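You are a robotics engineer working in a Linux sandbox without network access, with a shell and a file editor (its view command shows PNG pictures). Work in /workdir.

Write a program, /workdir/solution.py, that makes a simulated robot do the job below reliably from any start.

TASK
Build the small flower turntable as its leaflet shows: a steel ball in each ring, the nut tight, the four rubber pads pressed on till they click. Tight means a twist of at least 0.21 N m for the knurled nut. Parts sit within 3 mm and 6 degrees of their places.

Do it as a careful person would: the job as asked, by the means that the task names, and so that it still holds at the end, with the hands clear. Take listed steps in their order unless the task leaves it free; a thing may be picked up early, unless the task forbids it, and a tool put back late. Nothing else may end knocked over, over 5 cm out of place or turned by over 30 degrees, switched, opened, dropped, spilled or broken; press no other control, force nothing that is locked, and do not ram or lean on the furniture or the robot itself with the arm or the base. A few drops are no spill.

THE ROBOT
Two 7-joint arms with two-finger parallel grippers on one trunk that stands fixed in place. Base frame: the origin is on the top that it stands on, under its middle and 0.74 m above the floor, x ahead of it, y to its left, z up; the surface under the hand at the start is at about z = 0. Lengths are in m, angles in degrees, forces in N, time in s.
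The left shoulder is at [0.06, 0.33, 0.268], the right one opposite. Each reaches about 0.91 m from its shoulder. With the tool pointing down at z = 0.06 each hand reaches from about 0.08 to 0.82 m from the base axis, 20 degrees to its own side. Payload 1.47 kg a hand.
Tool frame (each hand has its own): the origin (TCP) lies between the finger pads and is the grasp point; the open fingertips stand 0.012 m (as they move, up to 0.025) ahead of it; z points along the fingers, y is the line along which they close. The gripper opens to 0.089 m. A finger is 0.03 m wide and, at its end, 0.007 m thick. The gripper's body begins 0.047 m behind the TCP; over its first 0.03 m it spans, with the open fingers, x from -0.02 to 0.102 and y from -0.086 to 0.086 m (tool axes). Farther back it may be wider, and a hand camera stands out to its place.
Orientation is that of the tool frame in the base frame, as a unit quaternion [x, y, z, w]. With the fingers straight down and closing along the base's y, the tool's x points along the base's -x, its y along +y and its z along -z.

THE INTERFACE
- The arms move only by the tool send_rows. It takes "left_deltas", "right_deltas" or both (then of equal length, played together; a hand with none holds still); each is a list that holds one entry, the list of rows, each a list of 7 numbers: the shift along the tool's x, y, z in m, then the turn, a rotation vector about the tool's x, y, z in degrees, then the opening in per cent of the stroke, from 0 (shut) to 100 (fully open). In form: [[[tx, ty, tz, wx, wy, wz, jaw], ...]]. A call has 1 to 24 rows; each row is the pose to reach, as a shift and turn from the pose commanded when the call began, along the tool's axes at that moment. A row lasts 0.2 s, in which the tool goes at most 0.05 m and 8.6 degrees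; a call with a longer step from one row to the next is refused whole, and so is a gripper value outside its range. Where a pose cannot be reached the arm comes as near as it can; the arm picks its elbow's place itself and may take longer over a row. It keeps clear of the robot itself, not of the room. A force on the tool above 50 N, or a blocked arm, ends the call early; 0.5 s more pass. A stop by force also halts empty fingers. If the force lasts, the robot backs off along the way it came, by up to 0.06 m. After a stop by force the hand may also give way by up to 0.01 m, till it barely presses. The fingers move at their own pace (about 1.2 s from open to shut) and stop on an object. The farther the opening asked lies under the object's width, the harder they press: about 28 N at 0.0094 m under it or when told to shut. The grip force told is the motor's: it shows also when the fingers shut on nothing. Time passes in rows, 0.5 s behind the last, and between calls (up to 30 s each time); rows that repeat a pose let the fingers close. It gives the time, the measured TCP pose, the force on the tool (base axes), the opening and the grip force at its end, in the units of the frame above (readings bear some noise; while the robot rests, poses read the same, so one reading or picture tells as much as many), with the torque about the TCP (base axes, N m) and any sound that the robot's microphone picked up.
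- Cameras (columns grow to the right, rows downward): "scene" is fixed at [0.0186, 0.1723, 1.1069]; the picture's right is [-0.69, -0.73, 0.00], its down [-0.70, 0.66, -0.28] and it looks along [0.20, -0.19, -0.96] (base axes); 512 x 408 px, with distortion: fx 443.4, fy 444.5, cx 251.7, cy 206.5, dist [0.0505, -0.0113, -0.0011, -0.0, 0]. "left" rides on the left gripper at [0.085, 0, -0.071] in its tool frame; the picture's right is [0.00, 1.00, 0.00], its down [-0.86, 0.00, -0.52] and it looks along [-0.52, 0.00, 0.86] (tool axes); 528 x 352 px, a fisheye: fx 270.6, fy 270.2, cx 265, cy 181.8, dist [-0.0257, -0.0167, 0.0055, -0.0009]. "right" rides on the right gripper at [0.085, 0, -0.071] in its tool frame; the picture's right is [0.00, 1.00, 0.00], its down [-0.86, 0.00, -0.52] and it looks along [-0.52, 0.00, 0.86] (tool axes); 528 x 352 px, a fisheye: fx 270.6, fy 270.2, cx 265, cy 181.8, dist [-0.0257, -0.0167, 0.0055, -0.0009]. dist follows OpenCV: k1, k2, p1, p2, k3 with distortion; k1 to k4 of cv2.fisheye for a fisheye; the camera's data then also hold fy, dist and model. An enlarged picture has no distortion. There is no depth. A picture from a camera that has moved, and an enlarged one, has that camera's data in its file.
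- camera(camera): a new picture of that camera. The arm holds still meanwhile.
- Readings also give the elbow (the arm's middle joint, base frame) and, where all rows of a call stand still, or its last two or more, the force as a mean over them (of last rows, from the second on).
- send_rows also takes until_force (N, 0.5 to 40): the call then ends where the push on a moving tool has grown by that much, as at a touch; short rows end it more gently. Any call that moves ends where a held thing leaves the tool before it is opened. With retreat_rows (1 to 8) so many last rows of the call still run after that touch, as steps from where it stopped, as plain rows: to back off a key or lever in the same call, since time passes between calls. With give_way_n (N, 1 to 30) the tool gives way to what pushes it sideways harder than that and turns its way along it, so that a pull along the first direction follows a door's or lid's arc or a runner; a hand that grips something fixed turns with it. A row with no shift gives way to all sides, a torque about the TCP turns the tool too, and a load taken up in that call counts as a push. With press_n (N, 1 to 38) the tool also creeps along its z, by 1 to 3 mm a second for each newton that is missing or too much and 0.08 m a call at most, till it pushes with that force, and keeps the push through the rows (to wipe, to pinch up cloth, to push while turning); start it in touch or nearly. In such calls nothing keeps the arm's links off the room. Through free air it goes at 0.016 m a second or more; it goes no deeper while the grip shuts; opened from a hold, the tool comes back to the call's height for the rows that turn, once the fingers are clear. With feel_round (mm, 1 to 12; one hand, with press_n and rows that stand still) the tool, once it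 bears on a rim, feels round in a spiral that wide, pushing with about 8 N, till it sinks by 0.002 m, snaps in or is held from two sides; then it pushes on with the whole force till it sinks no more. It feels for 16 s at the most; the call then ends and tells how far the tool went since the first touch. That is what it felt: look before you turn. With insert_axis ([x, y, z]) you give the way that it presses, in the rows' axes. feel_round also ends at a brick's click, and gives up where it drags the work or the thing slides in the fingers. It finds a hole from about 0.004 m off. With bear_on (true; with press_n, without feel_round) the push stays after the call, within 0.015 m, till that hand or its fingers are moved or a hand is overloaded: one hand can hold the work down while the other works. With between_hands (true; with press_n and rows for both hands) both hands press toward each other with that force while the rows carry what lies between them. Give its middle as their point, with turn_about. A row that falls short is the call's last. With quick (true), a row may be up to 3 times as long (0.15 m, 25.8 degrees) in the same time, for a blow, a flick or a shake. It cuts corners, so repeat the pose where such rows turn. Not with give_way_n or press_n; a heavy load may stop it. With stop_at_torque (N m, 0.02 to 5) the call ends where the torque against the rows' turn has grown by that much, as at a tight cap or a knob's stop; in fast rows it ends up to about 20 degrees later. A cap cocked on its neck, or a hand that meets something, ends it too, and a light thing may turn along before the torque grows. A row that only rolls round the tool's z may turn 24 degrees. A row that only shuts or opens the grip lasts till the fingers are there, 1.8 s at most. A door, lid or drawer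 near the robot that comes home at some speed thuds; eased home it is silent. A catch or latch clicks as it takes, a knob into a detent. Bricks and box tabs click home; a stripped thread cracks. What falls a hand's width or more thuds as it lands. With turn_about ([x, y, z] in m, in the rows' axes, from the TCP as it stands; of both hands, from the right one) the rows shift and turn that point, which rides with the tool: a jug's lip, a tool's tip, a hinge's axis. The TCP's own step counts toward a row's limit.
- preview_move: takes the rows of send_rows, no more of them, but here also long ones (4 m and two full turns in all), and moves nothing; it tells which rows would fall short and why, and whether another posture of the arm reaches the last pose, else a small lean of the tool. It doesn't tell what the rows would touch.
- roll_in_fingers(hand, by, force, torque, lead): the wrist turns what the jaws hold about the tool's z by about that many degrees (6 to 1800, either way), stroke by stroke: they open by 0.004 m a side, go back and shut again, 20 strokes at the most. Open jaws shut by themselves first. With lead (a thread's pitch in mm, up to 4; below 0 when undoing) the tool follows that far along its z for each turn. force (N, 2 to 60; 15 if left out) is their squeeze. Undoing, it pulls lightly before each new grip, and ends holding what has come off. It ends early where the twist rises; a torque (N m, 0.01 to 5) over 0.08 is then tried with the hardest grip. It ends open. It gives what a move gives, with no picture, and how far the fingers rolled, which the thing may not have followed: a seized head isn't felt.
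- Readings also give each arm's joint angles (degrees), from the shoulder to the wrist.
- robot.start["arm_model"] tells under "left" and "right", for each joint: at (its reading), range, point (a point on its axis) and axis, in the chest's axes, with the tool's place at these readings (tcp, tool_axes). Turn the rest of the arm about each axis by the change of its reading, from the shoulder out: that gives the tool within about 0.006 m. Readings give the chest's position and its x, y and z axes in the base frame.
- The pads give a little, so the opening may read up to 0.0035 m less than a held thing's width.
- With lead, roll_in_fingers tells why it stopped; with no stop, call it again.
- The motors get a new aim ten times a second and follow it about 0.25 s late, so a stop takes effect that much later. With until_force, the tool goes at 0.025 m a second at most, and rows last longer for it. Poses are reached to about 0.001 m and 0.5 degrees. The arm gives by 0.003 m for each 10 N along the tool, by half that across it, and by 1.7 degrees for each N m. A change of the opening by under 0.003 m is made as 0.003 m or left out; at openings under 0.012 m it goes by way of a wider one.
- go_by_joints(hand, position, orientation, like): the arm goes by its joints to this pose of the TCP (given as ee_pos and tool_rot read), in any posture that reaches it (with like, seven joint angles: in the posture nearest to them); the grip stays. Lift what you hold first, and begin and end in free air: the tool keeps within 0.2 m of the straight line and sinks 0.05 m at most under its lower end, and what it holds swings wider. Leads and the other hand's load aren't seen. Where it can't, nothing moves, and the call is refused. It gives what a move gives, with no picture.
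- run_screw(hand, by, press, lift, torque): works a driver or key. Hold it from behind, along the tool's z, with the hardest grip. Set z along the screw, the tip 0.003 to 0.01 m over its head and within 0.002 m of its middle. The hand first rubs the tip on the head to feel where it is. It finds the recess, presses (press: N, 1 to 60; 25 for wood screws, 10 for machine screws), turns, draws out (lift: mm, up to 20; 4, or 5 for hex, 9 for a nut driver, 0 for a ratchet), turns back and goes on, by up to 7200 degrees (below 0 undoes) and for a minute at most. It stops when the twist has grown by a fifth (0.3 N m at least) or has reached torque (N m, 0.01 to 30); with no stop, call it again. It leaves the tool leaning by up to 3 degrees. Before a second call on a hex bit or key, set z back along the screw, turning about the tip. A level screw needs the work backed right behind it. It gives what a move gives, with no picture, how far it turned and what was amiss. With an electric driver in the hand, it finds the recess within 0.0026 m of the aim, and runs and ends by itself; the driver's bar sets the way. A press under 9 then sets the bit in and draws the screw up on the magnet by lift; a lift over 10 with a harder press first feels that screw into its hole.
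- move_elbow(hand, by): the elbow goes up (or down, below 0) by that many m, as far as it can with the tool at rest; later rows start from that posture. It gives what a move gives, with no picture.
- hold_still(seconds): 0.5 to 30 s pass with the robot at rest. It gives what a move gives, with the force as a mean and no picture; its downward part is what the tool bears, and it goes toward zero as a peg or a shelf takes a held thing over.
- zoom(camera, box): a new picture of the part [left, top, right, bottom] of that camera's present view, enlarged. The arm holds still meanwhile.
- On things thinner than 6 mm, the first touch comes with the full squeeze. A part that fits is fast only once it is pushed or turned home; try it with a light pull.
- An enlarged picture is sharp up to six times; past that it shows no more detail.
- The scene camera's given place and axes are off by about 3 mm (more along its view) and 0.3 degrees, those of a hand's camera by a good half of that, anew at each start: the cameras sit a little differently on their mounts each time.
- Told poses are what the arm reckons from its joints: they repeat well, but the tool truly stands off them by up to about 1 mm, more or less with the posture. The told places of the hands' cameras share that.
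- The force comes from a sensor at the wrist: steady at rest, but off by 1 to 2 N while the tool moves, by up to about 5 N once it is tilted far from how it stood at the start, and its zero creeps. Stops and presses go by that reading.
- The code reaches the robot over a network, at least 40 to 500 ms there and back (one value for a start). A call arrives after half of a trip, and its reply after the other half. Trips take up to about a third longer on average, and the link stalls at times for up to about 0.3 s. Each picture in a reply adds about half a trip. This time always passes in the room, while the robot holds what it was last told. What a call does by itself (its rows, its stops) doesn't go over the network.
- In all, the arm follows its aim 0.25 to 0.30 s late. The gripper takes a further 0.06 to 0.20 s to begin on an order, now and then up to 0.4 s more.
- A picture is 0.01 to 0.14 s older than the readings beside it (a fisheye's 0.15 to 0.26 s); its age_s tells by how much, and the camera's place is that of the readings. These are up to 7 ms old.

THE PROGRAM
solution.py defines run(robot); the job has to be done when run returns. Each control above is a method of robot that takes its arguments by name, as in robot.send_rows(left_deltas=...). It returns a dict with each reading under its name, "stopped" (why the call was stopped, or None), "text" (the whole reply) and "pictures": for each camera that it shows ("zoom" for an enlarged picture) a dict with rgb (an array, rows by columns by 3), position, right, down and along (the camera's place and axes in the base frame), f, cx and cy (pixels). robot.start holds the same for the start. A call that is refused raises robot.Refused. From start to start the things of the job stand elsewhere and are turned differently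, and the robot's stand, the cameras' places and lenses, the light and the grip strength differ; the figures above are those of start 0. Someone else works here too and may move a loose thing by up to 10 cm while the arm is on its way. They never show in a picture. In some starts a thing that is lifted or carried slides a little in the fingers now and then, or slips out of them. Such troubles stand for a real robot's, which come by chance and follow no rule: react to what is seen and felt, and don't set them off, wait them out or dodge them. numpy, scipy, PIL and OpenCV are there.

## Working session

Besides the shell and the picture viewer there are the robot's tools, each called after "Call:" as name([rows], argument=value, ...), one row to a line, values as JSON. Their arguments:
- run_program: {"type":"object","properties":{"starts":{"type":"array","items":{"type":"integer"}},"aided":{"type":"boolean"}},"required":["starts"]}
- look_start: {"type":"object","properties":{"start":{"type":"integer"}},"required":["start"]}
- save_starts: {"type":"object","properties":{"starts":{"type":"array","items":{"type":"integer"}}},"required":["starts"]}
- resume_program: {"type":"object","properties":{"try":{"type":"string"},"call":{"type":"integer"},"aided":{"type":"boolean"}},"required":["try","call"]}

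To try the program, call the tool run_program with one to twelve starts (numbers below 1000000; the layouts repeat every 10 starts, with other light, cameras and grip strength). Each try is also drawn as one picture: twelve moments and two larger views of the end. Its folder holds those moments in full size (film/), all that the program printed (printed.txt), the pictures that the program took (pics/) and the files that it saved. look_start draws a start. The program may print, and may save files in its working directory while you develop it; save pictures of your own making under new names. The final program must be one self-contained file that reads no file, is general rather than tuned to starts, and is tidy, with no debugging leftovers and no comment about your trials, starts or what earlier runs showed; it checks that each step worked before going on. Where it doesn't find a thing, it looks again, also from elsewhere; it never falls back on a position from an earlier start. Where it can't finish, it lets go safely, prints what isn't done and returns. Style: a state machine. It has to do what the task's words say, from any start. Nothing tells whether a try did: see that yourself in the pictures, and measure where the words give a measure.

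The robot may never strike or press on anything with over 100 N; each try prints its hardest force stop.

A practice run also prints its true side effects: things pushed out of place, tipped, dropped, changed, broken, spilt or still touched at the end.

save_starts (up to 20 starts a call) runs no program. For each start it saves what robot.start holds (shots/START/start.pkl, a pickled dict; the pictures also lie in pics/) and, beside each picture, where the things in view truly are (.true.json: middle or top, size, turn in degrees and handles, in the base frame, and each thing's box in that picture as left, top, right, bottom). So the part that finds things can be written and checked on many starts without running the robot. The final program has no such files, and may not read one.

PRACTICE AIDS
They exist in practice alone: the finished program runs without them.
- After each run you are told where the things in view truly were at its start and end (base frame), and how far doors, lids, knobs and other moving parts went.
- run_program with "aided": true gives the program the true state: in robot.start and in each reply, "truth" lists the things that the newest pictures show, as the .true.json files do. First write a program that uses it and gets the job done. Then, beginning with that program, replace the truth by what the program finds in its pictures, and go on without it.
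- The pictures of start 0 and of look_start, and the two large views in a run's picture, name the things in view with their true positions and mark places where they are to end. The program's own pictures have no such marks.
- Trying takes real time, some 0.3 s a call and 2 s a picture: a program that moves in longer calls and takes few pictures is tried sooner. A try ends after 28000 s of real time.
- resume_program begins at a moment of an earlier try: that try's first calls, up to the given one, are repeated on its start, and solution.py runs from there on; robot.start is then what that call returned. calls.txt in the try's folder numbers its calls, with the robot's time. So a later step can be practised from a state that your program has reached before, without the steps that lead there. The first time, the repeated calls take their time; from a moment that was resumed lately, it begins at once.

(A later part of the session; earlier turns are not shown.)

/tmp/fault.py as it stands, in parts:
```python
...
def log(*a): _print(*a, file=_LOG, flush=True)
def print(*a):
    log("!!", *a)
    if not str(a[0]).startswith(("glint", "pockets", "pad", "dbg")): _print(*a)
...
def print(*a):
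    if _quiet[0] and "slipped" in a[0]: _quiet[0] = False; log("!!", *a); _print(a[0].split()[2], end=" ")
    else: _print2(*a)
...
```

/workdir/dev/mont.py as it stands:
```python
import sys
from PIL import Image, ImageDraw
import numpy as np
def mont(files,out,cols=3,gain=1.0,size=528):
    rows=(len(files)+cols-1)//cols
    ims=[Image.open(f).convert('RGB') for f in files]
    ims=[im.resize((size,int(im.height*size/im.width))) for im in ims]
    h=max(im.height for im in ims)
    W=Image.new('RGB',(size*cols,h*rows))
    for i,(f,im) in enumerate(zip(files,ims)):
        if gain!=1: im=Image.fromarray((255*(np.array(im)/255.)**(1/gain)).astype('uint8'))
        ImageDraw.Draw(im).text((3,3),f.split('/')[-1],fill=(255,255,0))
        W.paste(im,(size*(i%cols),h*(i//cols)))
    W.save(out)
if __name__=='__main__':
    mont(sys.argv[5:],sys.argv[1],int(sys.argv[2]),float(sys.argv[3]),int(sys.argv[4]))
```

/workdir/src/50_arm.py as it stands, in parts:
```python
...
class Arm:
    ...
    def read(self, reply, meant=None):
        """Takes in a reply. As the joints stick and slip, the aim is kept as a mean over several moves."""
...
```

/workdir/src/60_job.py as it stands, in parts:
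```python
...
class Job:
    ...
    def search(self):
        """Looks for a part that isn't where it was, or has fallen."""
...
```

Call:
run_program(starts=[50,52,53,56,57,59])

```text
start 50: the program ran to its end; ended at 1079 s after 548 calls; force stops 0; side effects: none; picture: runs/044_start50/film.png
truly, at the start (base frame, m): green spindle base middle [0.258, 0.118, 0.035], turned -81.0 degrees; brass bush middle [0.428, 0.004, 0.015], turned -106.0 degrees; ball cage middle [0.259, -0.103, 0.005], turned -79.0 degrees; steel ball middle [0.149, -0.256, 0.019], turned -95.0 degrees; steel ball middle [0.191, -0.26, 0.019], turned -95.0 degrees; steel ball middle [0.233, -0.263, 0.019], turned -95.0 degrees; steel ball middle [0.275, -0.267, 0.019], turned -95.0 degrees; steel ball middle [0.146, -0.298, 0.019], turned -95.0 degrees; steel ball middle [0.188, -0.302, 0.019], turned -95.0 degrees; steel ball middle [0.229, -0.305, 0.019], turned -95.0 degrees; steel ball middle [0.271, -0.309, 0.019], turned -95.0 degrees; plywood disc middle [0.265, 0.382, 0.012], turned -100.0 degrees; thick washer middle [0.422, -0.065, 0.004], turned -100.0 degrees; knurled nut middle [0.429, -0.149, 0.006], turned -58.0 degrees; rubber pad middle [0.402, 0.201, 0.013], turned -77.0 degrees; rubber pad middle [0.446, 0.329, 0.013], turned -95.0 degrees
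truly, at the end (base frame, m): green spindle base middle [0.258, 0.118, 0.035], turned -81.0 degrees; brass bush middle [0.259, 0.118, 0.034], turned -60.0 degrees; ball cage middle [0.259, 0.119, 0.025], turned -59.0 degrees; plywood disc middle [0.258, 0.119, 0.047], turned -149.0 degrees; thick washer middle [0.258, 0.118, 0.053], turned -99.0 degrees; knurled nut middle [0.258, 0.118, 0.063], turned -116.0 degrees; rubber pad middle [0.274, 0.183, 0.061], turned -87.0 degrees; rubber pad middle [0.242, 0.055, 0.061], turned -152.0 degrees; rubber pad middle [0.194, 0.135, 0.061], turned -161.0 degrees; rubber pad middle [0.322, 0.104, 0.061], turned -173.0 degrees; potted bay middle [0.294, -0.497, 0.253], turned 0.0 degrees; bay pot middle [0.3, -0.508, 0.138], turned 0.0 degrees
ball ball pad pad The turntable is built.

start 52: the program ran to its end; ended at 916 s after 434 calls; force stops 0; side effects: none; picture: runs/044_start52/film.png
truly, at the start (base frame, m): green spindle base middle [0.311, -0.052, 0.035], turned -88.0 degrees; brass bush middle [0.478, -0.138, 0.015], turned -96.0 degrees; ball cage middle [0.3, -0.25, 0.005], turned -86.0 degrees; steel ball middle [0.295, -0.376, 0.019], turned -130.0 degrees; steel ball middle [0.327, -0.402, 0.019], turned -130.0 degrees; steel ball middle [0.36, -0.429, 0.019], turned -130.0 degrees; steel ball middle [0.392, -0.456, 0.019], turned -130.0 degrees; steel ball middle [0.268, -0.408, 0.019], turned -130.0 degrees; steel ball middle [0.3, -0.435, 0.019], turned -130.0 degrees; steel ball middle [0.333, -0.462, 0.019], turned -130.0 degrees; steel ball middle [0.365, -0.488, 0.019], turned -130.0 degrees; plywood disc middle [0.301, 0.227, 0.012], turned -104.0 degrees; thick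 washer middle [0.478, -0.179, 0.004], turned -91.0 degrees; knurled nut middle [0.482, -0.303, 0.006], turned -106.0 degrees; rubber pad middle [0.464, 0.024, 0.013], turned -112.0 degrees; rubber pad middle [0.48, 0.189, 0.013], turned -91.0 degrees
truly, at the end (base frame, m): green spindle base middle [0.311, -0.052, 0.035], turned -88.0 degrees; brass bush middle [0.311, -0.052, 0.035], turned -103.0 degrees; ball cage middle [0.31, -0.052, 0.025], turned -58.0 degrees; steel ball middle [0.323, 0.006, 0.028], turned -77.0 degrees; steel ball middle [0.36, -0.021, 0.028], turned -10.0 degrees; steel ball middle [0.251, -0.039, 0.028], turned -77.0 degrees; steel ball middle [0.296, -0.111, 0.028], turned -62.0 degrees; steel ball middle [0.258, -0.084, 0.028], turned -60.0 degrees; steel ball middle [0.341, -0.103, 0.028], turned -102.0 degrees; steel ball middle [0.278, -0.001, 0.028], turned 145.0 degrees; steel ball middle [0.361, -0.047, 0.028], turned -64.0 degrees; plywood disc middle [0.301, 0.227, 0.012], turned -104.0 degrees; thick washer middle [0.478, -0.179, 0.004], turned -91.0 degrees; knurled nut middle [0.482, -0.303, 0.006], turned -106.0 degrees; rubber pad middle [0.464, 0.024, 0.013], turned -112.0 degrees; rubber pad middle [0.48, 0.189, 0.013], turned -91.0 degrees
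ball PICK: the fingers didn't close on the ball.
ball NUDGE: there is no room or reach for the hand.
INSPECT: a ball isn't in its place.
PICK: the fingers didn't close on the ball.
INSPECT: a ball isn't in its place.
PICK: the fingers didn't close on the ball.
APPROACH: there is no room or reach for the hand.
APPROACH: there is no room or reach for the hand.
APPROACH: there is no room or reach for the hand.
APPROACH: there is no room or reach for the hand.
APPROACH: there is no room or reach for the hand.
Not done: ball (1 to go), disc (1 to go), washer (1 to go), nut (1 to go), pad (4 to go), tightening the nut, pressing the pads home.

start 53: the program ran to its end; ended at 917 s after 525 calls; force stops 0; side effects: none; picture: runs/044_start53/film.png
truly, at the start (base frame, m): green spindle base middle [0.244, 0.066, 0.035], turned -98.0 degrees; brass bush middle [0.389, -0.062, 0.015], turned -69.0 degrees; ball cage middle [0.159, -0.139, 0.005], turned -82.0 degrees; steel ball middle [0.209, -0.354, 0.019], turned -61.0 degrees; steel ball middle [0.245, -0.334, 0.019], turned -61.0 degrees; steel ball middle [0.282, -0.313, 0.019], turned -61.0 degrees; steel ball middle [0.319, -0.293, 0.019], turned -61.0 degrees; steel ball middle [0.229, -0.391, 0.019], turned -61.0 degrees; steel ball middle [0.266, -0.371, 0.019], turned -61.0 degrees; steel ball middle [0.302, -0.35, 0.019], turned -61.0 degrees; steel ball middle [0.339, -0.33, 0.019], turned -61.0 degrees; plywood disc middle [0.234, 0.31, 0.012], turned -85.0 degrees; thick washer middle [0.329, -0.2, 0.004], turned -79.0 degrees; knurled nut middle [0.383, -0.193, 0.006], turned -65.0 degrees; rubber pad middle [0.454, 0.203, 0.013], turned -66.0 degrees; rubber pad middle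 [0.379, 0.225, 0.013], turned -126.0 degrees
truly, at the end (base frame, m): green spindle base middle [0.243, 0.065, 0.035], turned -98.0 degrees; brass bush middle [0.243, 0.065, 0.035], turned -76.0 degrees; ball cage middle [0.244, 0.066, 0.025], turned -78.0 degrees; plywood disc middle [0.244, 0.066, 0.047], turned -126.0 degrees; thick washer middle [0.243, 0.065, 0.053], turned -33.0 degrees; knurled nut middle [0.249, 0.093, 0.062], turned -134.0 degrees; rubber pad middle [0.454, 0.203, 0.013], turned -66.0 degrees; rubber pad middle [0.379, 0.225, 0.013], turned -126.0 degrees; rubber pad middle [0.524, 0.254, 0.013], turned -120.0 degrees; rubber pad middle [0.4, 0.284, 0.013], turned -61.0 degrees; potted bay middle [0.294, -0.547, 0.253], turned 0.0 degrees; bay pot middle [0.3, -0.558, 0.138], turned 0.0 degrees
APPROACH: the right arm finds no way.
APPROACH: the right arm finds no way.
ball ball TIGHTEN: the nut didn't get tight.
INSPECT: a nut isn't in its place.
SEARCH: the nut is nowhere to be seen.
SEARCH: the nut is nowhere to be seen.
SEARCH: the nut is nowhere to be seen.
Not done: nut (1 to go), pad (4 to go), tightening the nut, pressing the pads home.

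start 56: the program ran to its end; ended at 1046 s after 522 calls; force stops 0; side effects: none; picture: runs/044_start56/film.png
truly, at the start (base frame, m): green spindle base middle [0.289, -0.042, 0.035], turned -91.0 degrees; brass bush middle [0.431, -0.156, 0.015], turned -82.0 degrees; ball cage middle [0.289, -0.255, 0.005], turned -87.0 degrees; steel ball middle [0.259, -0.452, 0.019], turned -56.0 degrees; steel ball middle [0.294, -0.429, 0.019], turned -56.0 degrees; steel ball middle [0.329, -0.406, 0.019], turned -56.0 degrees; steel ball middle [0.364, -0.383, 0.019], turned -56.0 degrees; steel ball middle [0.282, -0.487, 0.019], turned -56.0 degrees; steel ball middle [0.317, -0.464, 0.019], turned -56.0 degrees; steel ball middle [0.352, -0.441, 0.019], turned -56.0 degrees; steel ball middle [0.387, -0.418, 0.019], turned -56.0 degrees; plywood disc middle [0.275, 0.192, 0.012], turned -73.0 degrees; thick washer middle [0.417, -0.215, 0.004], turned -75.0 degrees; knurled nut middle [0.462, -0.284, 0.006], turned -75.0 degrees; rubber pad middle [0.459, 0.096, 0.013], turned -51.0 degrees; rubber pad middle [0.521, 0.179, 0.013], turned -65.0 degrees
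truly, at the end (base frame, m): green spindle base middle [0.287, -0.044, 0.035], turned -91.0 degrees; ball cage middle [0.288, -0.043, 0.025], turned -62.0 degrees; plywood disc middle [0.286, -0.044, 0.047], turned -106.0 degrees; thick washer middle [0.287, -0.044, 0.053], turned -45.0 degrees; knurled nut middle [0.287, -0.044, 0.063], turned -173.0 degrees; rubber pad middle [0.318, -0.102, 0.061], turned -80.0 degrees; rubber pad middle [0.254, 0.014, 0.061], turned -109.0 degrees; rubber pad middle [0.344, -0.013, 0.061], turned -150.0 degrees; rubber pad middle [0.228, -0.076, 0.061], turned 113.0 degrees; potted bay middle [0.344, -0.647, 0.253], turned 0.0 degrees
ball ball pad pad The turntable is built.

start 57: the program ran to its end; ended at 1039 s after 498 calls; force stops 0; side effects: none; picture: runs/044_start57/film.png
truly, at the start (base frame, m): green spindle base middle [0.337, -0.051, 0.035], turned -89.0 degrees; brass bush middle [0.464, -0.084, 0.015], turned -116.0 degrees; ball cage middle [0.213, -0.251, 0.005], turned -99.0 degrees; steel ball middle [0.247, -0.383, 0.019], turned -101.0 degrees; steel ball middle [0.288, -0.391, 0.019], turned -101.0 degrees; steel ball middle [0.33, -0.4, 0.019], turned -101.0 degrees; steel ball middle [0.371, -0.408, 0.019], turned -101.0 degrees; steel ball middle [0.239, -0.424, 0.019], turned -101.0 degrees; steel ball middle [0.28, -0.433, 0.019], turned -101.0 degrees; steel ball middle [0.321, -0.441, 0.019], turned -101.0 degrees; steel ball middle [0.362, -0.449, 0.019], turned -101.0 degrees; plywood disc middle [0.3, 0.204, 0.012], turned -88.0 degrees; thick washer middle [0.397, -0.199, 0.004], turned -105.0 degrees; knurled nut middle [0.441, -0.323, 0.006], turned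 -121.0 degrees; rubber pad middle [0.472, 0.057, 0.013], turned -100.0 degrees; rubber pad middle [0.454, 0.188, 0.013], turned -128.0 degrees
truly, at the end (base frame, m): green spindle base middle [0.337, -0.051, 0.035], turned -89.0 degrees; ball cage middle [0.337, -0.051, 0.025], turned -82.0 degrees; plywood disc middle [0.335, -0.051, 0.047], turned -126.0 degrees; thick washer middle [0.337, -0.051, 0.053], turned -81.0 degrees; knurled nut middle [0.337, -0.051, 0.063], turned -152.0 degrees; rubber pad middle [0.325, 0.014, 0.061], turned -107.0 degrees; rubber pad middle [0.4, -0.04, 0.061], turned -151.0 degrees; rubber pad middle [0.345, -0.116, 0.061], turned -169.0 degrees; rubber pad middle [0.27, -0.061, 0.061], turned 170.0 degrees; potted bay middle [0.344, -0.647, 0.253], turned 0.0 degrees
ball ball pad pad The turntable is built.

start 59: the program ran to its end; ended at 2418 s after 919 calls; force stops 0; side effects: none; picture: runs/044_start59/film.png
truly, at the start (base frame, m): green spindle base middle [0.247, 0.072, 0.035], turned -91.0 degrees; brass bush middle [0.385, -0.069, 0.015], turned -122.0 degrees; ball cage middle [0.149, -0.12, 0.005], turned -96.0 degrees; steel ball middle [0.306, -0.273, 0.019], turned -127.0 degrees; steel ball middle [0.34, -0.298, 0.019], turned -127.0 degrees; steel ball middle [0.373, -0.323, 0.019], turned -127.0 degrees; steel ball middle [0.407, -0.348, 0.019], turned -127.0 degrees; steel ball middle [0.281, -0.306, 0.019], turned -127.0 degrees; steel ball middle [0.315, -0.332, 0.019], turned -127.0 degrees; steel ball middle [0.348, -0.357, 0.019], turned -127.0 degrees; steel ball middle [0.382, -0.382, 0.019], turned -127.0 degrees; plywood disc middle [0.248, 0.289,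 0.012], turned -93.0 degrees; thick washer middle [0.339, -0.114, 0.004], turned -80.0 degrees; knurled nut middle [0.428, -0.181, 0.006], turned -93.0 degrees; rubber pad middle [0.408, 0.205, 0.013], turned -67.0 degrees; rubber pad middle [0.439, 0.28, 0.013], turned -116.0 degrees
truly, at the end (base frame, m): green spindle base middle [0.246, 0.071, 0.035], turned -91.0 degrees; ball cage middle [0.245, 0.071, 0.025], turned -118.0 degrees; plywood disc middle [0.246, 0.072, 0.047], turned 174.0 degrees; thick washer middle [0.246, 0.072, 0.053], turned 74.0 degrees; knurled nut middle [0.246, 0.071, 0.063], turned -71.0 degrees; rubber pad middle [0.194, 0.03, 0.061], turned -150.0 degrees; rubber pad middle [0.287, 0.02, 0.061], turned 165.0 degrees; rubber pad middle [0.297, 0.113, 0.061], turned 177.0 degrees; rubber pad middle [0.298, 0.239, 0.013], turned -46.0 degrees; potted bay middle [0.294, -0.547, 0.253], turned 0.0 degrees; bay pot middle [0.3, -0.558, 0.138], turned 0.0 degrees
ball ball The disc isn't where it was; looking for it.
pad pad MOUNT: the pad doesn't go home.
MOUNT: the pad doesn't go home.
MOUNT: the pad doesn't go home.
MOUNT: the pad doesn't go home.
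MOUNT: the pad doesn't go home.
MOUNT: the pad doesn't go home.
MOUNT: the pad doesn't go home.
SET_DOWN: there is no room or reach for the hand.
APPROACH: the left arm finds no way.
MOUNT: the pad has shifted in the fingers.
MOUNT: the pad doesn't go home.
MOUNT: the pad doesn't go home.
MOUNT: the pad doesn't go home.
MOUNT: the pad doesn't go home.
MOUNT: the pad doesn't go home.
Not done: pad (1 to go), pressing the pads home.
```

```bash
cd /workdir/runs/044_start53 && n=$(grep -n "== approach nut" log.txt | head -1 | cut -d: -f1); sed -n "$n,+60p" log.txt | cut -c1-230
```

```text
== approach nut t=649.3
   653.5 r send_ n=13  p=[ 381.3 -195.5   85.8] gap=42.1 F=[0.8, 0.3, 0.6] sw=-16 q4,7=[153, -31] out=0.417  
    fit#98 nut score 0.96 at [ 381.48 -193.16    0.07] moved [-0.22 -0.26  0.07] yaw 0.0 tilt 0.0
== pick nut t=653.5
   655.6 r send_ n=4  p=[ 381.5 -192.6   38.8] gap=42.1 F=[0.8, 0.4, 0.4] sw=-17 q4,7=[154, -27] out=0.414  
   656.5 r send_ n=1  p=[ 381.3 -192.5   39. ] gap=42.1 F=[0.7, 0.4, 0.3] sw=-17 q4,7=[154, -27] out=0.414  
   657.5 r send_ n=1  p=[ 381.3 -192.5   39. ] gap=42.1 F=[0.8, 0.4, 0.3] sw=-17 q4,7=[154, -27] out=0.414  
   660.2 r send_ n=10 {'until_force': 3.0} p=[ 381.2 -193.3   23.4] gap=42.1 F=[0.8, 0.4, 0.8] sw=-16 q4,7=[154, -25] out=0.414 stopped in row 10 (right hand): TOUCH; the commanded pose now lies on the row's line, as f 
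   661.2 r send_ n=1  p=[ 382.2 -193.5   26.3] gap=42.1 F=[0.7, 0.3, 0.2] sw=-16 q4,7=[154, -25] out=0.414  
   662.8 r send_ n=1  p=[ 381.7 -193.6   26.1] gap=27.7 F=[0.5, 0.5, 0.8] sw=-16 q4,7=[154, -25] out=0.414  
   663.9 r send_ n=2  p=[ 381.5 -193.4   41.7] gap=27.7 F=[0.8, 0.2, -0.5] sw=-17 q4,7=[154, -27] out=0.415  
== mount nut t=663.9
   668.2 r send_ n=17  p=[243.2  66.5 124.9] gap=27.7 F=[0.9, 0.3, -0.1] sw=-16 q4,7=[133, -13] out=0.374  
   669.2 r send_ n=1  p=[243.6  66.1 124.8] gap=27.7 F=[0.8, 0.5, -0.1] sw=-16 q4,7=[133, -13] out=0.374  
   670.2 r send_ n=1  p=[243.8  64.7 125.6] gap=27.7 F=[0.9, 0.0, -0.2] sw=-16 q4,7=[133, -14] out=0.375  
   671.1 r send_ n=1  p=[244.   65.2 125.7] gap=27.7 F=[0.6, 0.1, -0.1] sw=-16 q4,7=[133, -14] out=0.374  
    fit#99 nut score 0.95 at [243.48  65.49  99.93] moved [-0.44  0.07  0.16] yaw 30.3 tilt 0.1
    fit#100 pin score 0.83 at [242.85  66.07  69.31] moved [-0.65  0.04  0.  ] yaw 0.0 tilt 0.0
   672.7 r send_ n=2  p=[243.1  66.1  98.2] gap=27.7 F=[0.8, 0.4, 0.0] sw=-15 q4,7=[134, -10] out=0.365  
   674.3 r send_ n=6 {'until_force': 4.0} p=[242.7  65.   92. ] gap=27.7 F=[-0.4, -3.5, -0.1] sw=-14 q4,7=[134, -10] out=0.363 stopped in row 4 (right hand): TOUCH; the commanded pose now lies on the row's line, as fa 
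== tighten nut t=674.3
   695.5 r roll_ n=0 {'by': 1080, 'torque': 0.3} p=[244.2  65.1  92.8] gap=0.0 F=[1.2, 0.4, 1.8] sw=-12 q4,7=[134, -19] out=0.363 the grip shut on nothing 
!! TIGHTEN: the nut didn't get tight.
== recover nut t=695.5
   697.1 r send_ n=1  p=[244.2  65.   93.1] gap=41.8 F=[0.8, 0.4, 0.4] sw=-12 q4,7=[134, -19] out=0.363  
   698.7 r send_ n=4  p=[243.4  65.  139.9] gap=41.8 F=[0.7, 0.3, 0.1] sw=-14 q4,7=[132, -24] out=0.378  
== calibrate nut t=698.7
== inspect nut t=698.7
   699.9 r send_ n=2  p=[243.3  66.3 160.5] gap=41.8 F=[0.6, 0.4, 0.3] sw=-14 q4,7=[130, -25] out=0.384  
    fit#101 disc score 0.97 at [243.07  65.35  36.61] moved [-0.43 -0.68  0.3 ] yaw -125.8 tilt 0.0
    fit#102 nut score 0.26 at [243.6   64.93  57.25] moved [ 0.53 -0.41 -0.06] yaw 0.0 tilt 0.0
    fit#103 nut score 0.28 at [243.18  65.44  59.91] moved [ 0.11  0.09 -0.4 ] yaw 0.0 tilt 0.0
    fit#104 nut score 0.24 at [242.66  65.66  63.5 ] moved [-0.42  0.32  0.19] yaw 0.0 tilt 0.0
    fit#105 nut score 0.17 at [243.29  65.97  66.24] moved [ 0.21  0.62 -0.07] yaw 0.0 tilt 0.0
    fit#106 nut score 0.15 at [242.56  65.21  69.05] moved [-0.51 -0.13 -0.26] yaw 0.0 tilt 0.0
!! INSPECT: a nut isn't in its place.
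== recover nut t=699.9
== calibrate nut t=699.9
== inspect nut t=699.9
   701.7 r send_ n=1  p=[242.8  65.3 160. ] gap=41.8 F=[0.6, 0.4, 0.2] sw=-14 q4,7=[130, -26] out=0.384  
    fit#107 disc score 0.98 at [243.53  65.79  36.55] moved [0.46 0.44 0.24] yaw -125.7 tilt 0.0
    fit#108 nut score 0.29 at [244.27  65.88  57.24] moved [ 0.73  0.09 -0.07] yaw 0.0 tilt 0.0
    fit#109 nut score 0.26 at [243.79  65.94  60.26] moved [ 0.26  0.15 -0.05] yaw 0.0 tilt 0.0
    fit#110 nut score 0.22 at [243.28  65.89  63.3 ] moved [-0.25  0.1  -0.01] yaw 0.0 tilt 0.0
    fit#111 nut score 0.16 at [243.05  66.64  66.64] moved [-0.49  0.85  0.33] yaw 0.0 tilt 0.0
    fit#112 nut score 0.18 at [243.4   65.19  69.2 ] moved [-0.14 -0.6  -0.11] yaw 0.0 tilt 0.0
== approach nut t=701.7
== search nut t=701.7
   706.2 r send_ n=15  p=[ 331.2 -220.6  399.2] gap=41.8 F=[0.6, 0.5, 0.3] sw=2 q4,7=[119, -31] out=0.446  
   707.8 r go_by n=0  p=[259.5  81.9 352.7] gap=41.8 F=[0.4, 0.8, 0.3] sw=-24 q4,7=[112, -40] out=0.403  
   709.5 r send_ n=1  p=[259.8  81.5 352.7] gap=88.9 F=[0.6, 1.0, -0.1] sw=-24 q4,7=[112, -40] out=0.403  
    fit#113 nut score 0.32 at [243.49  92.03  48.11] moved [-0.21 -0.17  0.11] yaw 0.0 tilt 0.0
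    fit#114 nut score 0.33 at [248.28  91.7   47.61] moved [-0.32  0.2  -0.39] yaw 0.0 tilt 0.0
    fit#115 nut score 0.40 at [256.46  90.74  47.99] moved [ 0.86 -0.76 -0.01] yaw 0.0 tilt 0.0
    fit#116 nut score 0.35 at [250.2   91.16  47.65] moved [ 0.9  -0.34 -0.35] yaw 0.0 tilt 0.0
    fit#117 nut score 0.33 at [257.93  90.19  56.68] moved [ 1.47 -0.55  8.69] yaw 0.0 tilt 5.0
    fit#118 nut score 0.46 at [244.4   88.55  41.02] moved [-0.72 -1.69 -9.88] yaw -0.2 tilt 13.4
    fit#119 nut score 0.38 at [249.99  91.83  64.  ] moved [ 0.66  0.88 13.11] yaw 0.1 tilt 19.5
    fit#120 nut score 0.42 at [251.41  90.39  54.93] moved [ 0.37 -0.4   1.31] yaw 0.3 tilt 33.1
    fit#121 nut score 0.39 at [246.08  88.08  45.44] moved [-0.76 -2.01 -8.18] yaw -1.2 tilt 26.7
    fit#122 nut score 0.21 at [238.58 110.51  48.  ] moved [0.78 0.51 0.  ] yaw 0.0 tilt 0.0
```

```bash
cd /workdir/runs/044_start59 && n=$(grep -n "FAULT pad" log.txt | tail -1 | cut -d: -f1); sed -n "$n,+150p" log.txt | cut -c1-200
```

```text
!! FAULT pad share 0.55 at [272.38 168.81  72.04] t=881.0
   882.4 l send_ n=1  p=[272.4 168.8 104.3] gap=13.7 F=[-0.8, 0.3, 1.2] sw=-26 q4,7=[166, -95] out=0.420  
!! MOUNT: the pad slipped out of the fingers.
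== recover pad t=882.4
   883.6 l send_ n=1  p=[272.4 168.8 104.3] gap=21.6 F=[-1.0, 0.3, 1.2] sw=-26 q4,7=[166, -95] out=0.420  
   884.9 l send_ n=3  p=[272.5 168.9 140. ] gap=21.6 F=[-0.6, 0.1, 0.9] sw=-22 q4,7=[163, -95] out=0.429  
== calibrate pad t=884.9
== inspect pad t=884.9
   887.3 l send_ n=8  p=[245.7  70.7 210.9] gap=21.6 F=[-1.1, 0.4, 1.0] sw=-19 q4,7=[146, -99] out=0.434  
    fit#148 disc score 0.96 at [245.34  71.45  36.43] moved [ 0.41  0.43 -0.38] yaw 30.5 tilt 0.0
    fit#149 pad score 0.11 at [261.15 136.39  48.92] moved [-0.71  1.04  0.11] yaw 0.0 tilt 0.0
    fit#150 pad score 0.05 at [182.51  88.2   48.74] moved [ 1.07  0.23 -0.07] yaw 0.0 tilt 0.0
    fit#151 pad score 0.17 at [228.51   8.02  48.89] moved [-0.3   0.47  0.08] yaw 0.0 tilt 0.0
    fit#152 pad score 0.15 at [308.19  54.5   48.62] moved [-1.05 -0.42 -0.19] yaw 0.0 tilt 0.0
== approach pad t=887.3
== search pad t=887.3
   891.1 l send_ n=11  p=[331.1 221.1 399.6] gap=21.6 F=[-1.0, -0.3, 1.1] sw=-17 q4,7=[119, -91] out=0.415  
   892.4 l go_by n=0  p=[259.6 217.8 352.2] gap=21.6 F=[-0.6, 0.0, 1.1] sw=-20 q4,7=[138, -88] out=0.391  
   894.4 l send_ n=1  p=[259.8 218.8 352.9] gap=88.8 F=[-0.5, -0.1, 1.4] sw=-20 q4,7=[138, -88] out=0.392  
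    fit#153 pad score 1.00 at [329.04 199.71   1.85] moved [ 0.24 -0.29  1.85] yaw 0.0 tilt 0.0
    fit#154 pad score 0.99 at [328.6  199.37  25.78] moved [-0.45 -0.34 -1.08] yaw 0.0 tilt 180.0
== approach pad t=894.4
   899.2 l send_ n=11  p=[329.5 200.5  92.6] gap=36.0 F=[-0.6, -0.1, 1.0] sw=-48 q4,7=[161, -91] out=0.389  
    fit#155 pad score 1.00 at [329.07 199.37   2.37] moved [ 0.02 -1.05  2.37] yaw 0.0 tilt 0.0
    fit#156 pad score 1.00 at [328.95 198.56  25.54] moved [-0.11 -0.8  -1.83] yaw 0.0 tilt 180.0
== pick pad t=899.2
   901.1 l send_ n=3  p=[329.5 200.6  52.9] gap=36.0 F=[-0.9, -0.1, 1.2] sw=-54 q4,7=[163, -88] out=0.393  
   905.2 l send_ n=17 {'until_force': 3.0} p=[329.8 200.5  24.4] gap=36.0 F=[-0.8, -0.1, 1.8] sw=-62 q4,7=[164, -82] out=0.401 stopped in row 17 (left hand): TOUCH; the commanded pose now lies on the 
   906.1 l send_ n=1  p=[329.2 200.8  33. ] gap=36.0 F=[-0.8, 0.0, 1.3] sw=-59 q4,7=[163, -85] out=0.398  
   907.7 l send_ n=1  p=[329.2 200.7  32.9] gap=22.1 F=[-0.9, 0.0, 1.4] sw=-58 q4,7=[163, -85] out=0.398  
   908.8 l send_ n=2  p=[328.8 200.5  49. ] gap=22.1 F=[-0.8, 0.1, 0.9] sw=-54 q4,7=[163, -88] out=0.394  
== mount pad t=908.8
   911.3 l send_ n=8  p=[261.5 135.7 122.1] gap=22.1 F=[-0.7, 0.0, 1.0] sw=-32 q4,7=[162, -93] out=0.413  
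   912.3 l send_ n=1  p=[261.4 135.8 121.9] gap=22.1 F=[-0.8, 0.1, 1.0] sw=-32 q4,7=[162, -93] out=0.413  
   913.2 l send_ n=1  p=[261.4 135.7 121.9] gap=22.1 F=[-0.8, 0.0, 0.9] sw=-32 q4,7=[162, -93] out=0.413  
    fit#157 pad score 0.50 at [262.05 135.21  89.56] moved [ 0.7  -0.38 -0.02] yaw -14.7 tilt 0.1
    fit#158 pad score 0.50 at [262.16 135.57  89.09] moved [ 0.81 -0.02  1.51] yaw -14.7 tilt 0.1
    fit#159 pad score 0.03 at [261.35 135.59  85.63] moved [0.   0.   0.05] yaw -14.7 tilt 0.1
    fit#160 pad score 0.12 at [261.29 135.05  81.99] moved [-0.05 -0.53 -1.6 ] yaw -14.7 tilt 0.1
    fit#161 pad score 0.12 at [261.33 135.11  81.91] moved [-0.02 -0.48  0.33] yaw -14.7 tilt 0.1
    fit#162 pin score 0.75 at [261.77 134.75  59.81] moved [-0.1  -0.59  0.  ] yaw 0.0 tilt 0.0
   915.0 l send_ n=2  p=[261.1 134.7  95.1] gap=22.1 F=[-1.1, -0.2, 1.2] sw=-35 q4,7=[164, -92] out=0.406  
   916.5 l send_ n=9 {'until_force': 4.0} p=[262.1 134.6  91.8] gap=22.1 F=[-1.1, 0.1, 2.2] sw=-36 q4,7=[164, -92] out=0.405 stopped in row 4 (left hand): TOUCH; the commanded pose now lies on the row
   933.9 l send_ n=2 {'press_n': 8, 'feel_round': 2} p=[262.6 134.5  91.2] gap=24.0 F=[-1.4, -1.5, 9.1] sw=-30 q4,7=[164, -92] out=0.412  
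   951.0 l send_ n=2 {'press_n': 8, 'feel_round': 3} p=[261.6 132.8  91.2] gap=23.6 F=[0.2, 3.8, 8.6] sw=-26 q4,7=[164, -90] out=0.416  
   967.9 l send_ n=2 {'press_n': 8, 'feel_round': 5} p=[257.3 131.   90.3] gap=23.6 F=[-1.5, -3.7, 7.7] sw=-23 q4,7=[165, -88] out=0.420  
!! MOUNT: the pad doesn't go home.
== recover pad t=967.9
   969.3 l send_ n=3  p=[255.6 134.3 112.7] gap=23.6 F=[-1.0, 0.1, 0.5] sw=-20 q4,7=[163, -88] out=0.430  
== set_down pad t=969.3
   971.9 l send_ n=8  p=[299.7 239.9  51.6] gap=23.6 F=[-1.1, 0.1, 0.9] sw=-26 q4,7=[171, -93] out=0.412  
   975.0 l send_ n=14 {'until_force': 3.0} p=[298.9 239.9  33. ] gap=23.6 F=[-1.0, 0.4, 1.9] sw=-28 q4,7=[172, -91] out=0.411 stopped in row 12 (left hand): TOUCH; the commanded pose now lies on the r
   976.3 l send_ n=1  p=[298.8 239.8  33. ] gap=35.5 F=[-0.9, 0.2, 0.8] sw=-28 q4,7=[172, -91] out=0.411  
   978.0 l send_ n=5  p=[299.  240.2  83.3] gap=35.5 F=[-0.8, 0.1, 1.0] sw=-22 q4,7=[170, -92] out=0.417  
   979.8 l send_ n=1  p=[299.1 240.2  83.2] gap=43.7 F=[-0.6, 0.2, 0.9] sw=-22 q4,7=[170, -92] out=0.417  
   981.5 l send_ n=5  p=[299.1 240.4 140.2] gap=43.7 F=[-0.7, 0.2, 0.8] sw=-18 q4,7=[165, -92] out=0.422  
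== calibrate pad t=981.5
== inspect pad t=981.5
   984.5 l send_ n=10  p=[245.1  71.3 211.1] gap=43.7 F=[-1.2, 0.5, 1.1] sw=-12 q4,7=[146, -98] out=0.443  
    fit#163 disc score 0.96 at [244.42  72.5   36.78] moved [-0.92 -0.95 -0.03] yaw 28.7 tilt 0.0
    fit#164 pad score 0.13 at [263.85 136.15  48.91] moved [0.96 0.29 0.1 ] yaw 0.0 tilt 0.0
    fit#165 pad score 0.03 at [181.13  91.28  48.74] moved [ 0.07  0.31 -0.07] yaw 0.0 tilt 0.0
    fit#166 pad score 0.16 at [225.71   9.35  48.8 ] moved [-0.23  0.22 -0.01] yaw 0.0 tilt 0.0
    fit#167 pad score 0.13 at [308.61  54.62  48.91] moved [0.83 0.59 0.1 ] yaw 0.0 tilt 0.0
== approach pad t=984.5
   988.6 l send_ n=11  p=[300.  240.9  92.6] gap=35.5 F=[-0.9, 0.2, 1.1] sw=-22 q4,7=[169, -92] out=0.417  
    fit#168 pad score 1.00 at [298.82 239.57   2.27] moved [-0.48 -1.13  2.27] yaw -0.0 tilt 0.0
    fit#169 pad score 1.00 at [298.71 238.78  25.43] moved [-0.1  -0.8  -1.84] yaw -0.0 tilt 180.0
== pick pad t=988.6
   990.4 l send_ n=3  p=[299.  240.5  52.5] gap=35.5 F=[-0.9, 0.3, 0.9] sw=-24 q4,7=[171, -92] out=0.414  
   994.5 l send_ n=17 {'until_force': 3.0} p=[299.4 240.3  24.4] gap=35.5 F=[-0.9, 0.0, 1.3] sw=-27 q4,7=[172, -90] out=0.412 stopped in row 17 (left hand): TOUCH; the commanded pose now lies on the r
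   996.2 l send_ n=1  p=[299.3 241.5  32.7] gap=35.5 F=[-1.0, 0.1, 0.9] sw=-25 q4,7=[172, -91] out=0.413  
   999.1 l send_ n=1  p=[298.4 241.1  32.9] gap=21.6 F=[-0.8, 0.2, 1.0] sw=-25 q4,7=[172, -91] out=0.413  
  1000.3 l send_ n=2  p=[298.1 240.8  48.9] gap=21.6 F=[-0.9, 0.2, 0.4] sw=-23 q4,7=[172, -91] out=0.415  
== mount pad t=1000.3
  1003.8 l send_ n=13  p=[224.4   8.5 121.9] gap=21.6 F=[-0.9, 0.4, 0.7] sw=-19 q4,7=[148, -92] out=0.408  
  1004.7 l send_ n=1  p=[226.6  10.4 121.8] gap=21.6 F=[-0.9, 0.2, 0.7] sw=-19 q4,7=[148, -92] out=0.408  
  1005.7 l send_ n=1  p=[226.5  10.3 121.9] gap=21.6 F=[-0.9, 0.2, 0.6] sw=-19 q4,7=[148, -92] out=0.408  
  1006.9 l send_ n=1  p=[225.9   8.8 122.6] gap=21.6 F=[-0.9, 0.5, 1.1] sw=-19 q4,7=[148, -93] out=0.408  
    fit#170 pad score 0.53 at [226.41   7.77  90.21] moved [ 0.92 -0.81 -0.02] yaw -44.6 tilt 0.4
    fit#171 pad score 0.37 at [225.85   8.56  90.51] moved [ 0.35 -0.02  2.28] yaw -44.6 tilt 0.4
    fit#172 pad score 0.14 at [225.6    8.47  83.56] moved [ 0.1  -0.11 -2.67] yaw -44.6 tilt 0.4
    fit#173 pad score 0.19 at [225.7    8.96  82.91] moved [ 0.2   0.38 -1.32] yaw -44.6 tilt 0.4
    fit#174 pad score 0.12 at [225.35   8.55  83.04] moved [-0.14 -0.03  0.81] yaw -44.6 tilt 0.4
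    fit#175 pin score 0.79 at [226.61   8.67  59.81] moved [ 0.66 -0.47  0.  ] yaw 0.0 tilt 0.0
  1008.9 l send_ n=2  p=[225.5   9.5  95.2] gap=21.6 F=[-1.2, 0.2, 1.0] sw=-22 q4,7=[149, -90] out=0.398  
  1010.5 l send_ n=9 {'until_force': 4.0} p=[226.3   8.5  91.9] gap=21.6 F=[-1.1, 0.1, 2.1] sw=-22 q4,7=[149, -90] out=0.396 stopped in row 4 (left hand): TOUCH; the commanded pose now lies on the row
  1027.8 l send_ n=2 {'press_n': 8, 'feel_round': 2} p=[228.6   9.1  91.5] gap=21.6 F=[-1.8, -2.1, 8.4] sw=-19 q4,7=[150, -90] out=0.397  
  1044.8 l send_ n=2 {'press_n': 8, 'feel_round': 3} p=[225.9   7.5  90.9] gap=21.6 F=[-0.8, 0.8, 7.7] sw=-17 q4,7=[150, -89] out=0.397  
  1061.7 l send_ n=2 {'press_n': 8, 'feel_round': 5} p=[231.1   9.6  91.1] gap=21.6 F=[-0.6, 4.8, 10.8] sw=-15 q4,7=[149, -89] out=0.396  
!! MOUNT: the pad doesn't go home.
== recover pad t=1061.7
  1063.1 l send_ n=3  p=[229.3   9.8 112.4] gap=21.6 F=[-0.8, 0.5, 0.8] sw=-13 q4,7=[148, -91] out=0.405  
== set_down pad t=1063.1
  1065.6 l send_ n=8  p=[200.8 -99.9  52.2] gap=21.6 F=[-0.7, 0.6, 0.9] sw=-7 q4,7=[132, -74] out=0.331  
  1068.8 l send_ n=14 {'until_force': 3.0} p=[200.6 -99.6  33.1] gap=21.6 F=[-1.0, 0.4, 1.5] sw=-3 q4,7=[132, -71] out=0.321 stopped in row 12 (left hand): TOUCH; the commanded pose now lies on the ro
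  1070.1 l send_ n=1  p=[200.6 -99.6  33.1] gap=35.5 F=[-0.7, 0.3, 0.9] sw=-3 q4,7=[132, -71] out=0.321  
  1071.9 l send_ n=5  p=[199.9 -99.6  82.4] gap=35.5 F=[-0.9, 0.2, 1.0] sw=-13 q4,7=[131, -78] out=0.347  
  1073.2 l send_ n=1  p=[200.  -99.2  82.9] gap=43.7 F=[-0.7, 0.4, 0.9] sw=-13 q4,7=[131, -78] out=0.347  
  1074.9 l send_ n=5  p=[199.5 -99.8 140.1] gap=43.7 F=[-0.6, 0.5, 0.8] sw=-19 q4,7=[129, -84] out=0.370  
== survey pad t=1074.9
  1078.7 l send_ n=15  p=[330.  219.  401.4] gap=43.7 F=[-1.1, 0.4, 1.0] sw=-2 q4,7=[119, -94] out=0.440  
  1080.2 l go_by n=0  p=[300.  330.1 519.8] gap=43.7 F=[-1.0, 0.5, 0.8] sw=-20 q4,7=[95, -96] out=0.398  
  1081.9 l send_ n=1  p=[300. 330. 520.] gap=88.8 F=[-0.9, 0.4, 0.8] sw=-20 q4,7=[95, -96] out=0.398  
  1082.9 l send_ n=1  p=[300. 330. 520.] gap=88.8 F=[-0.9, 0.4, 0.8] sw=-20 q4,7=[95, -96] out=0.398  
  1083.9 l go_by n=0  p=[300. 330. 520.] gap=88.8 F=[-0.8, 0.3, 1.0] sw=-20 q4,7=[95, -96] out=0.398  
  1085.4 r send_ n=1  p=[ 299.9 -329.7  519.7] gap=88.3 F=[0.0, -0.2, -0.5] sw=-21 q4,7=[95, -96] out=0.399  
  1086.4 r send_ n=1  p=[ 299.9 -329.7  519.7] gap=88.3 F=[-0.1, -0.3, -0.5] sw=-21 q4,7=[95, -96] out=0.399  
  1087.4 r go_by n=0  p=[ 299.9 -329.7  519.7] gap=88.3 F=[-0.1, -0.2, -0.4] sw=-21 q4,7=[95, -96] out=0.399  
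  1089.1 r go_by n=0  p=[319.7 -68.5 353. ] gap=88.3 F=[-0.3, 0.1, 0.2] sw=-21 q4,7=[124, -66] out=0.421  
  1091.6 r go_by n=0  p=[ 319.9 -241.2  355.2] gap=88.3 F=[-0.2, -0.2, 0.0] sw=-20 q4,7=[132, -90] out=0.395  
  1093.3 r go_by n=0  p=[ 320.1 -394.3  358.1] gap=88.3 F=[-0.1, -0.2, 0.5] sw=-23 q4,7=[128, -111] out=0.381  
  1096.0 r go_by n=0  p=[ 299.5 -329.7  520.2] gap=88.3 F=[-0.2, -0.3, -0.3] sw=-28 q4,7=[95, -99] out=0.389  
  1097.7 l go_by n=0  p=[320.1  68.1 352.3] gap=88.8 F=[-0.7, 0.4, 0.9] sw=-22 q4,7=[124, -66] out=0.420  
  1100.2 l go_by n=0  p=[320.1 240.6 355.5] gap=88.8 F=[-0.7, 0.3, 0.9] sw=-21 q4,7=[132, -90] out=0.395  
  1101.9 l go_by n=0  p=[320.2 394.1 357.9] gap=88.8 F=[-0.9, 0.5, 0.9] sw=-23 q4,7=[129, -111] out=0.381  
  1104.7 l go_by n=0  p=[300.2 329.9 520. ] gap=88.8 F=[-0.9, 0.4, 1.0] sw=-28 q4,7=[95, -99] out=0.388  
     ball block [ 339. -324.    0.] 55
     pad [406.5 204.    0. ] 0
     pad [427.5 342.    0. ] 0
     pad [ 201.  -100.5    0. ] 0
     pad [438. 279.   0.] 0
    walls (np.float64(-0.5459999999999998), np.float64(0.6560000000000012))
== calibrate pad t=1104.7
== inspect pad t=1104.7
  1128.9 l send_ n=15  p=[245.   72.1 209.8] gap=88.8 F=[-0.9, 0.7, 1.0] sw=-32 q4,7=[146, -118] out=0.416  
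    fit#176 disc score 1.00 at [245.01  71.05  36.92] moved [-0.99 -0.95  0.1 ] yaw 35.9 tilt 0.0
    fit#177 pad score 0.12 at [256.75 136.39  48.91] moved [1.3  0.18 0.1 ] yaw 0.0 tilt 0.0
    fit#178 pad score 0.11 at [180.3   82.27  49.  ] moved [0.46 0.78 0.19] yaw 0.0 tilt 0.0
    fit#179 pad score 0.07 at [235.44   6.13  48.8 ] moved [ 0.87  0.25 -0.01] yaw 0.0 tilt 0.0
    fit#180 pad score 0.22 at [311.69  61.11  49.15] moved [1.51 0.5  0.34] yaw 0.0 tilt 0.0
== approach pad t=1128.9
  1132.8 l send_ n=10  p=[ 201.2 -101.1   93.8] gap=36.4 F=[-1.0, 0.8, 0.8] sw=-52 q4,7=[130, -71] out=0.363  
    fit#181 pad score 1.00 at [200.72 -99.48   2.54] moved [-0.98 -0.38  2.54] yaw 0.0 tilt 0.0
    fit#182 pad score 1.00 at [199.84 -99.81  25.87] moved [-0.88 -0.33 -1.67] yaw 0.0 tilt 180.0
== pick pad t=1132.8
  1134.7 l send_ n=3  p=[201.3 -99.   52.7] gap=36.4 F=[-1.0, 0.5, 0.8] sw=-37 q4,7=[131, -65] out=0.345  
  1135.6 l send_ n=1  p=[201.4 -98.9  52.9] gap=36.4 F=[-1.1, 0.7, 0.7] sw=-37 q4,7=[131, -65] out=0.345  
  1139.7 l send_ n=17 {'until_force': 3.0} p=[202.7 -99.2  24.4] gap=36.4 F=[-0.5, 0.6, 1.3] sw=-28 q4,7=[131, -62] out=0.331 stopped in row 17 (left hand): TOUCH; the commanded pose now lies on the r
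  1140.7 l send_ n=1  p=[201.3 -98.4  32.9] gap=36.4 F=[-0.7, 0.9, 0.9] sw=-30 q4,7=[131, -63] out=0.334  
  1142.8 l send_ n=1  p=[201.2 -98.3  33. ] gap=21.1 F=[-0.8, 0.7, 1.1] sw=-30 q4,7=[131, -63] out=0.334  
  1144.0 l send_ n=2  p=[201.3 -98.6  48.6] gap=21.1 F=[-1.1, 0.6, 0.7] sw=-36 q4,7=[131, -65] out=0.343  
== mount pad t=1144.0
  1147.6 l send_ n=14  p=[254.2 136.1 121.6] gap=21.1 F=[-1.0, 0.8, 0.4] sw=-36 q4,7=[162, -108] out=0.409  
  1148.6 l send_ n=1  p=[255.7 136.  122.6] gap=21.1 F=[-0.9, 0.8, 0.6] sw=-38 q4,7=[162, -109] out=0.405  
  1149.6 l send_ n=1  p=[255.6 136.  122.6] gap=21.1 F=[-0.9, 0.6, 0.7] sw=-38 q4,7=[162, -109] out=0.405  
    fit#183 pad score 0.43 at [255.9  136.33  90.13] moved [ 0.18 -0.14 -0.02] yaw 30.2 tilt 0.2
    fit#184 pad score 0.43 at [255.94 136.6   89.84] moved [0.22 0.13 1.69] yaw 30.2 tilt 0.2
    fit#185 pad score 0.00 at [255.72 136.47  86.15] moved [0. 0. 0.] yaw 30.2 tilt 0.2
    fit#186 pad score 0.12 at [255.41 136.24  81.28] moved [-0.32 -0.23 -2.86] yaw 30.2 tilt 0.2
    fit#187 pad score 0.12 at [255.56 136.35  80.9 ] moved [-0.16 -0.12 -1.24] yaw 30.2 tilt 0.2
```

```bash
cd /workdir/runs && python3 - <<'E'
import glob,re
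for f in sorted(glob.glob('0[34]*/log.txt')):
    L=open(f).read().split('\n')
    for i,l in enumerate(L):
        if l.startswith('== tighten nut'):
            j=i-1
            while j>0 and not L[j].startswith('=='): j-=1
            if not L[j].startswith('== mount nut'): continue
            blk=L[j:i]
            nut=[b for b in blk if ' nut score' in b]; pin=[b for b in blk if ' pin score' in b]
            mv=[b for b in blk if 'send_' in b]
            k=[n for n,b in enumerate(mv) if "'until_force': 4.0" in b][0]
            P=lambda b: [float(x) for x in re.search(r'p=\[([^\]]*)\]',b).group(1).split()]
            F=lambda b: eval(re.search(r'F=(\[[^\]]*\])',b).group(1))
            a,b=mv[k-1],mv[k]
            d=[round(y-x,1) for x,y in zip(P(a),P(b))]; df=[round(y-x,1) for x,y in zip(F(a),F(b))]
            r=L[i+1]
            print(f[:11],mv[k].split()[1],'z',P(b)[2],'d',d,'dF',df,'spirals',len(mv)-k-1,'zend',P(mv[-1])[2],'| roll z',P(r)[2] if 'p=[' in r else '', r.split('out=')[-1][6:40])
E
```

```text
030_start26 r z 90.3 d [0.4, 0.4, -7.4] dF [0.5, 0.1, 1.2] spirals 0 zend 90.3 | roll z 85.7  
030_start29 r z 90.7 d [0.5, 0.0, -6.9] dF [0.0, -0.1, 0.8] spirals 0 zend 90.7 | roll z 86.0  
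031_start23 r z 89.4 d [0.2, -0.7, -7.7] dF [0.5, 0.5, 0.7] spirals 0 zend 89.4 | roll z 85.4  
031_start25 r z 90.4 d [-0.4, -0.3, -7.3] dF [-0.7, -0.4, 0.9] spirals 0 zend 90.4 | roll z 85.4  
031_start31 r z 93.6 d [0.1, -0.3, -4.1] dF [0.2, 0.5, -0.1] spirals 1 zend 89.7 | roll z 85.6  
032_start23 r z 93.5 d [0.1, 0.6, -3.8] dF [-0.1, 0.1, 0.0] spirals 1 zend 89.6 | roll z 85.9  
032_start25 r z 95.3 d [-0.2, -0.1, -2.9] dF [-0.3, -0.7, -0.3] spirals 1 zend 91.8 | roll z 87.8  
032_start31 r z 90.3 d [-0.1, 0.1, -7.1] dF [0.0, 1.0, 0.2] spirals 0 zend 90.3 | roll z 87.6  
034_start33 r z 93.9 d [-0.2, 0.6, -4.5] dF [-0.2, -0.1, 0.8] spirals 1 zend 89.9 | roll z 86.9  
037_start26 r z 94.6 d [0.1, 0.4, -3.1] dF [0.1, -0.3, 0.9] spirals 1 zend 90.0 | roll z 86.8  
039_start23 r z 94.7 d [0.5, -0.2, -2.8] dF [-0.1, -0.2, 1.1] spirals 1 zend 89.6 | roll z 87.4  
039_start24 r z 90.1 d [0.3, 0.4, -8.4] dF [-0.4, -0.4, 1.0] spirals 0 zend 90.1 | roll z 86.7  
039_start28 r z 94.5 d [0.2, -0.1, -3.7] dF [-0.5, -0.1, 0.8] spirals 1 zend 89.2 | roll z 85.0  
040_start40 r z 90.6 d [-0.1, 0.2, -7.2] dF [-0.1, 0.1, 0.6] spirals 0 zend 90.6 | roll z 86.4  
040_start41 r z 90.6 d [0.1, -0.2, -7.5] dF [1.7, 2.1, -4.1] spirals 0 zend 90.6 | roll z 87.2  
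040_start42 r z 91.0 d [-0.3, -0.2, -7.1] dF [0.1, -0.5, 0.6] spirals 0 zend 91.0 | roll z 85.9  
040_start43 r z 90.6 d [-0.2, -1.0, -7.7] dF [0.1, -0.1, 0.9] spirals 0 zend 90.6 | roll z 86.5  
040_start44 r z 90.5 d [-0.5, 0.8, -7.7] dF [1.0, 1.3, -1.7] spirals 0 zend 90.5 | roll z 86.2  
040_start45 r z 90.8 d [0.3, -0.4, -7.1] dF [-0.3, 0.1, 1.0] spirals 0 zend 90.8 | roll z 86.5  
040_start46 r z 90.8 d [0.7, -0.1, -7.7] dF [0.2, -0.1, 0.2] spirals 0 zend 90.8 | roll z 85.9  
040_start47 r z 90.5 d [-0.3, -0.5, -7.2] dF [0.2, 1.0, 0.0] spirals 0 zend 90.5 | roll z 87.2  
040_start48 r z 94.4 d [0.4, -0.1, -3.6] dF [0.3, 0.1, 0.2] spirals 1 zend 90.0 | roll z 86.6  
040_start49 r z 90.1 d [0.1, -0.4, -7.4] dF [-0.3, 0.3, 0.6] spirals 0 zend 90.1 | roll z 86.6  
043_start50 r z 94.9 d [0.3, 0.0, -3.4] dF [-0.4, -0.2, -0.6] spirals 1 zend 90.3 | roll z 87.6  
043_start51 r z 90.1 d [0.0, -0.2, -8.2] dF [0.2, -0.2, 0.9] spirals 0 zend 90.1 | roll z 84.4  
043_start52 r z 90.1 d [0.6, 0.3, -7.8] dF [0.3, 0.2, 0.9] spirals 0 zend 90.1 | roll z 86.0  
043_start53 r z 93.1 d [-0.2, 0.4, -5.5] dF [0.1, 0.6, 0.4] spirals 0 zend 93.1 | roll z 89.1  
043_start54 r z 90.7 d [-0.5, -0.3, -6.7] dF [0.0, -0.1, 0.9] spirals 0 zend 90.7 | roll z 85.4  
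043_start55 r z 93.7 d [-0.1, -0.2, -4.0] dF [-0.2, -0.3, 0.1] spirals 1 zend 89.3 | roll z 85.1  
043_start56 r z 90.2 d [-0.1, 0.1, -8.1] dF [0.4, 0.7, 0.8] spirals 0 zend 90.2 | roll z 86.5  
043_start57 r z 95.1 d [0.2, 0.4, -3.4] dF [-0.3, -0.6, 1.4] spirals 1 zend 90.2 | roll z 86.6  
043_start58 r z 91.1 d [0.0, -0.2, -7.5] dF [-0.1, -0.4, 0.8] spirals 0 zend 91.1 | roll z 88.7  
043_start59 r z 90.3 d [0.2, 0.1, -8.4] dF [-0.2, 0.6, 0.9] spirals 0 zend 90.3 | roll z 86.2  
044_start50 r z 91.2 d [0.0, -0.2, -7.3] dF [0.1, -0.3, 1.0] spirals 0 zend 91.2 | roll z 88.5  
044_start53 r z 92.0 d [-0.4, -1.1, -6.2] dF [-1.2, -3.9, -0.1] spirals 0 zend 92.0 | roll z 92.8 the grip shut on nothing 
044_start56 r z 94.9 d [0.2, 0.2, -3.0] dF [0.4, -0.2, 0.6] spirals 1 zend 89.8 | roll z 86.2  
044_start57 r z 90.7 d [0.4, -0.5, -7.4] dF [-0.5, 0.4, 0.5] spirals 0 zend 90.7 | roll z 86.6  
044_start59 r z 94.7 d [0.1, 0.1, -3.5] dF [0.3, 0.3, 0.8] spirals 1 zend 87.2 | roll z 81.9  
```

```bash
cd /workdir/runs/044_start53 && python3 ../../dev/mont.py /tmp/m.png 3 1.3 420 f099_nut.jpg f100_pin.jpg f101_disc.jpg
```

```text
(no output)
```

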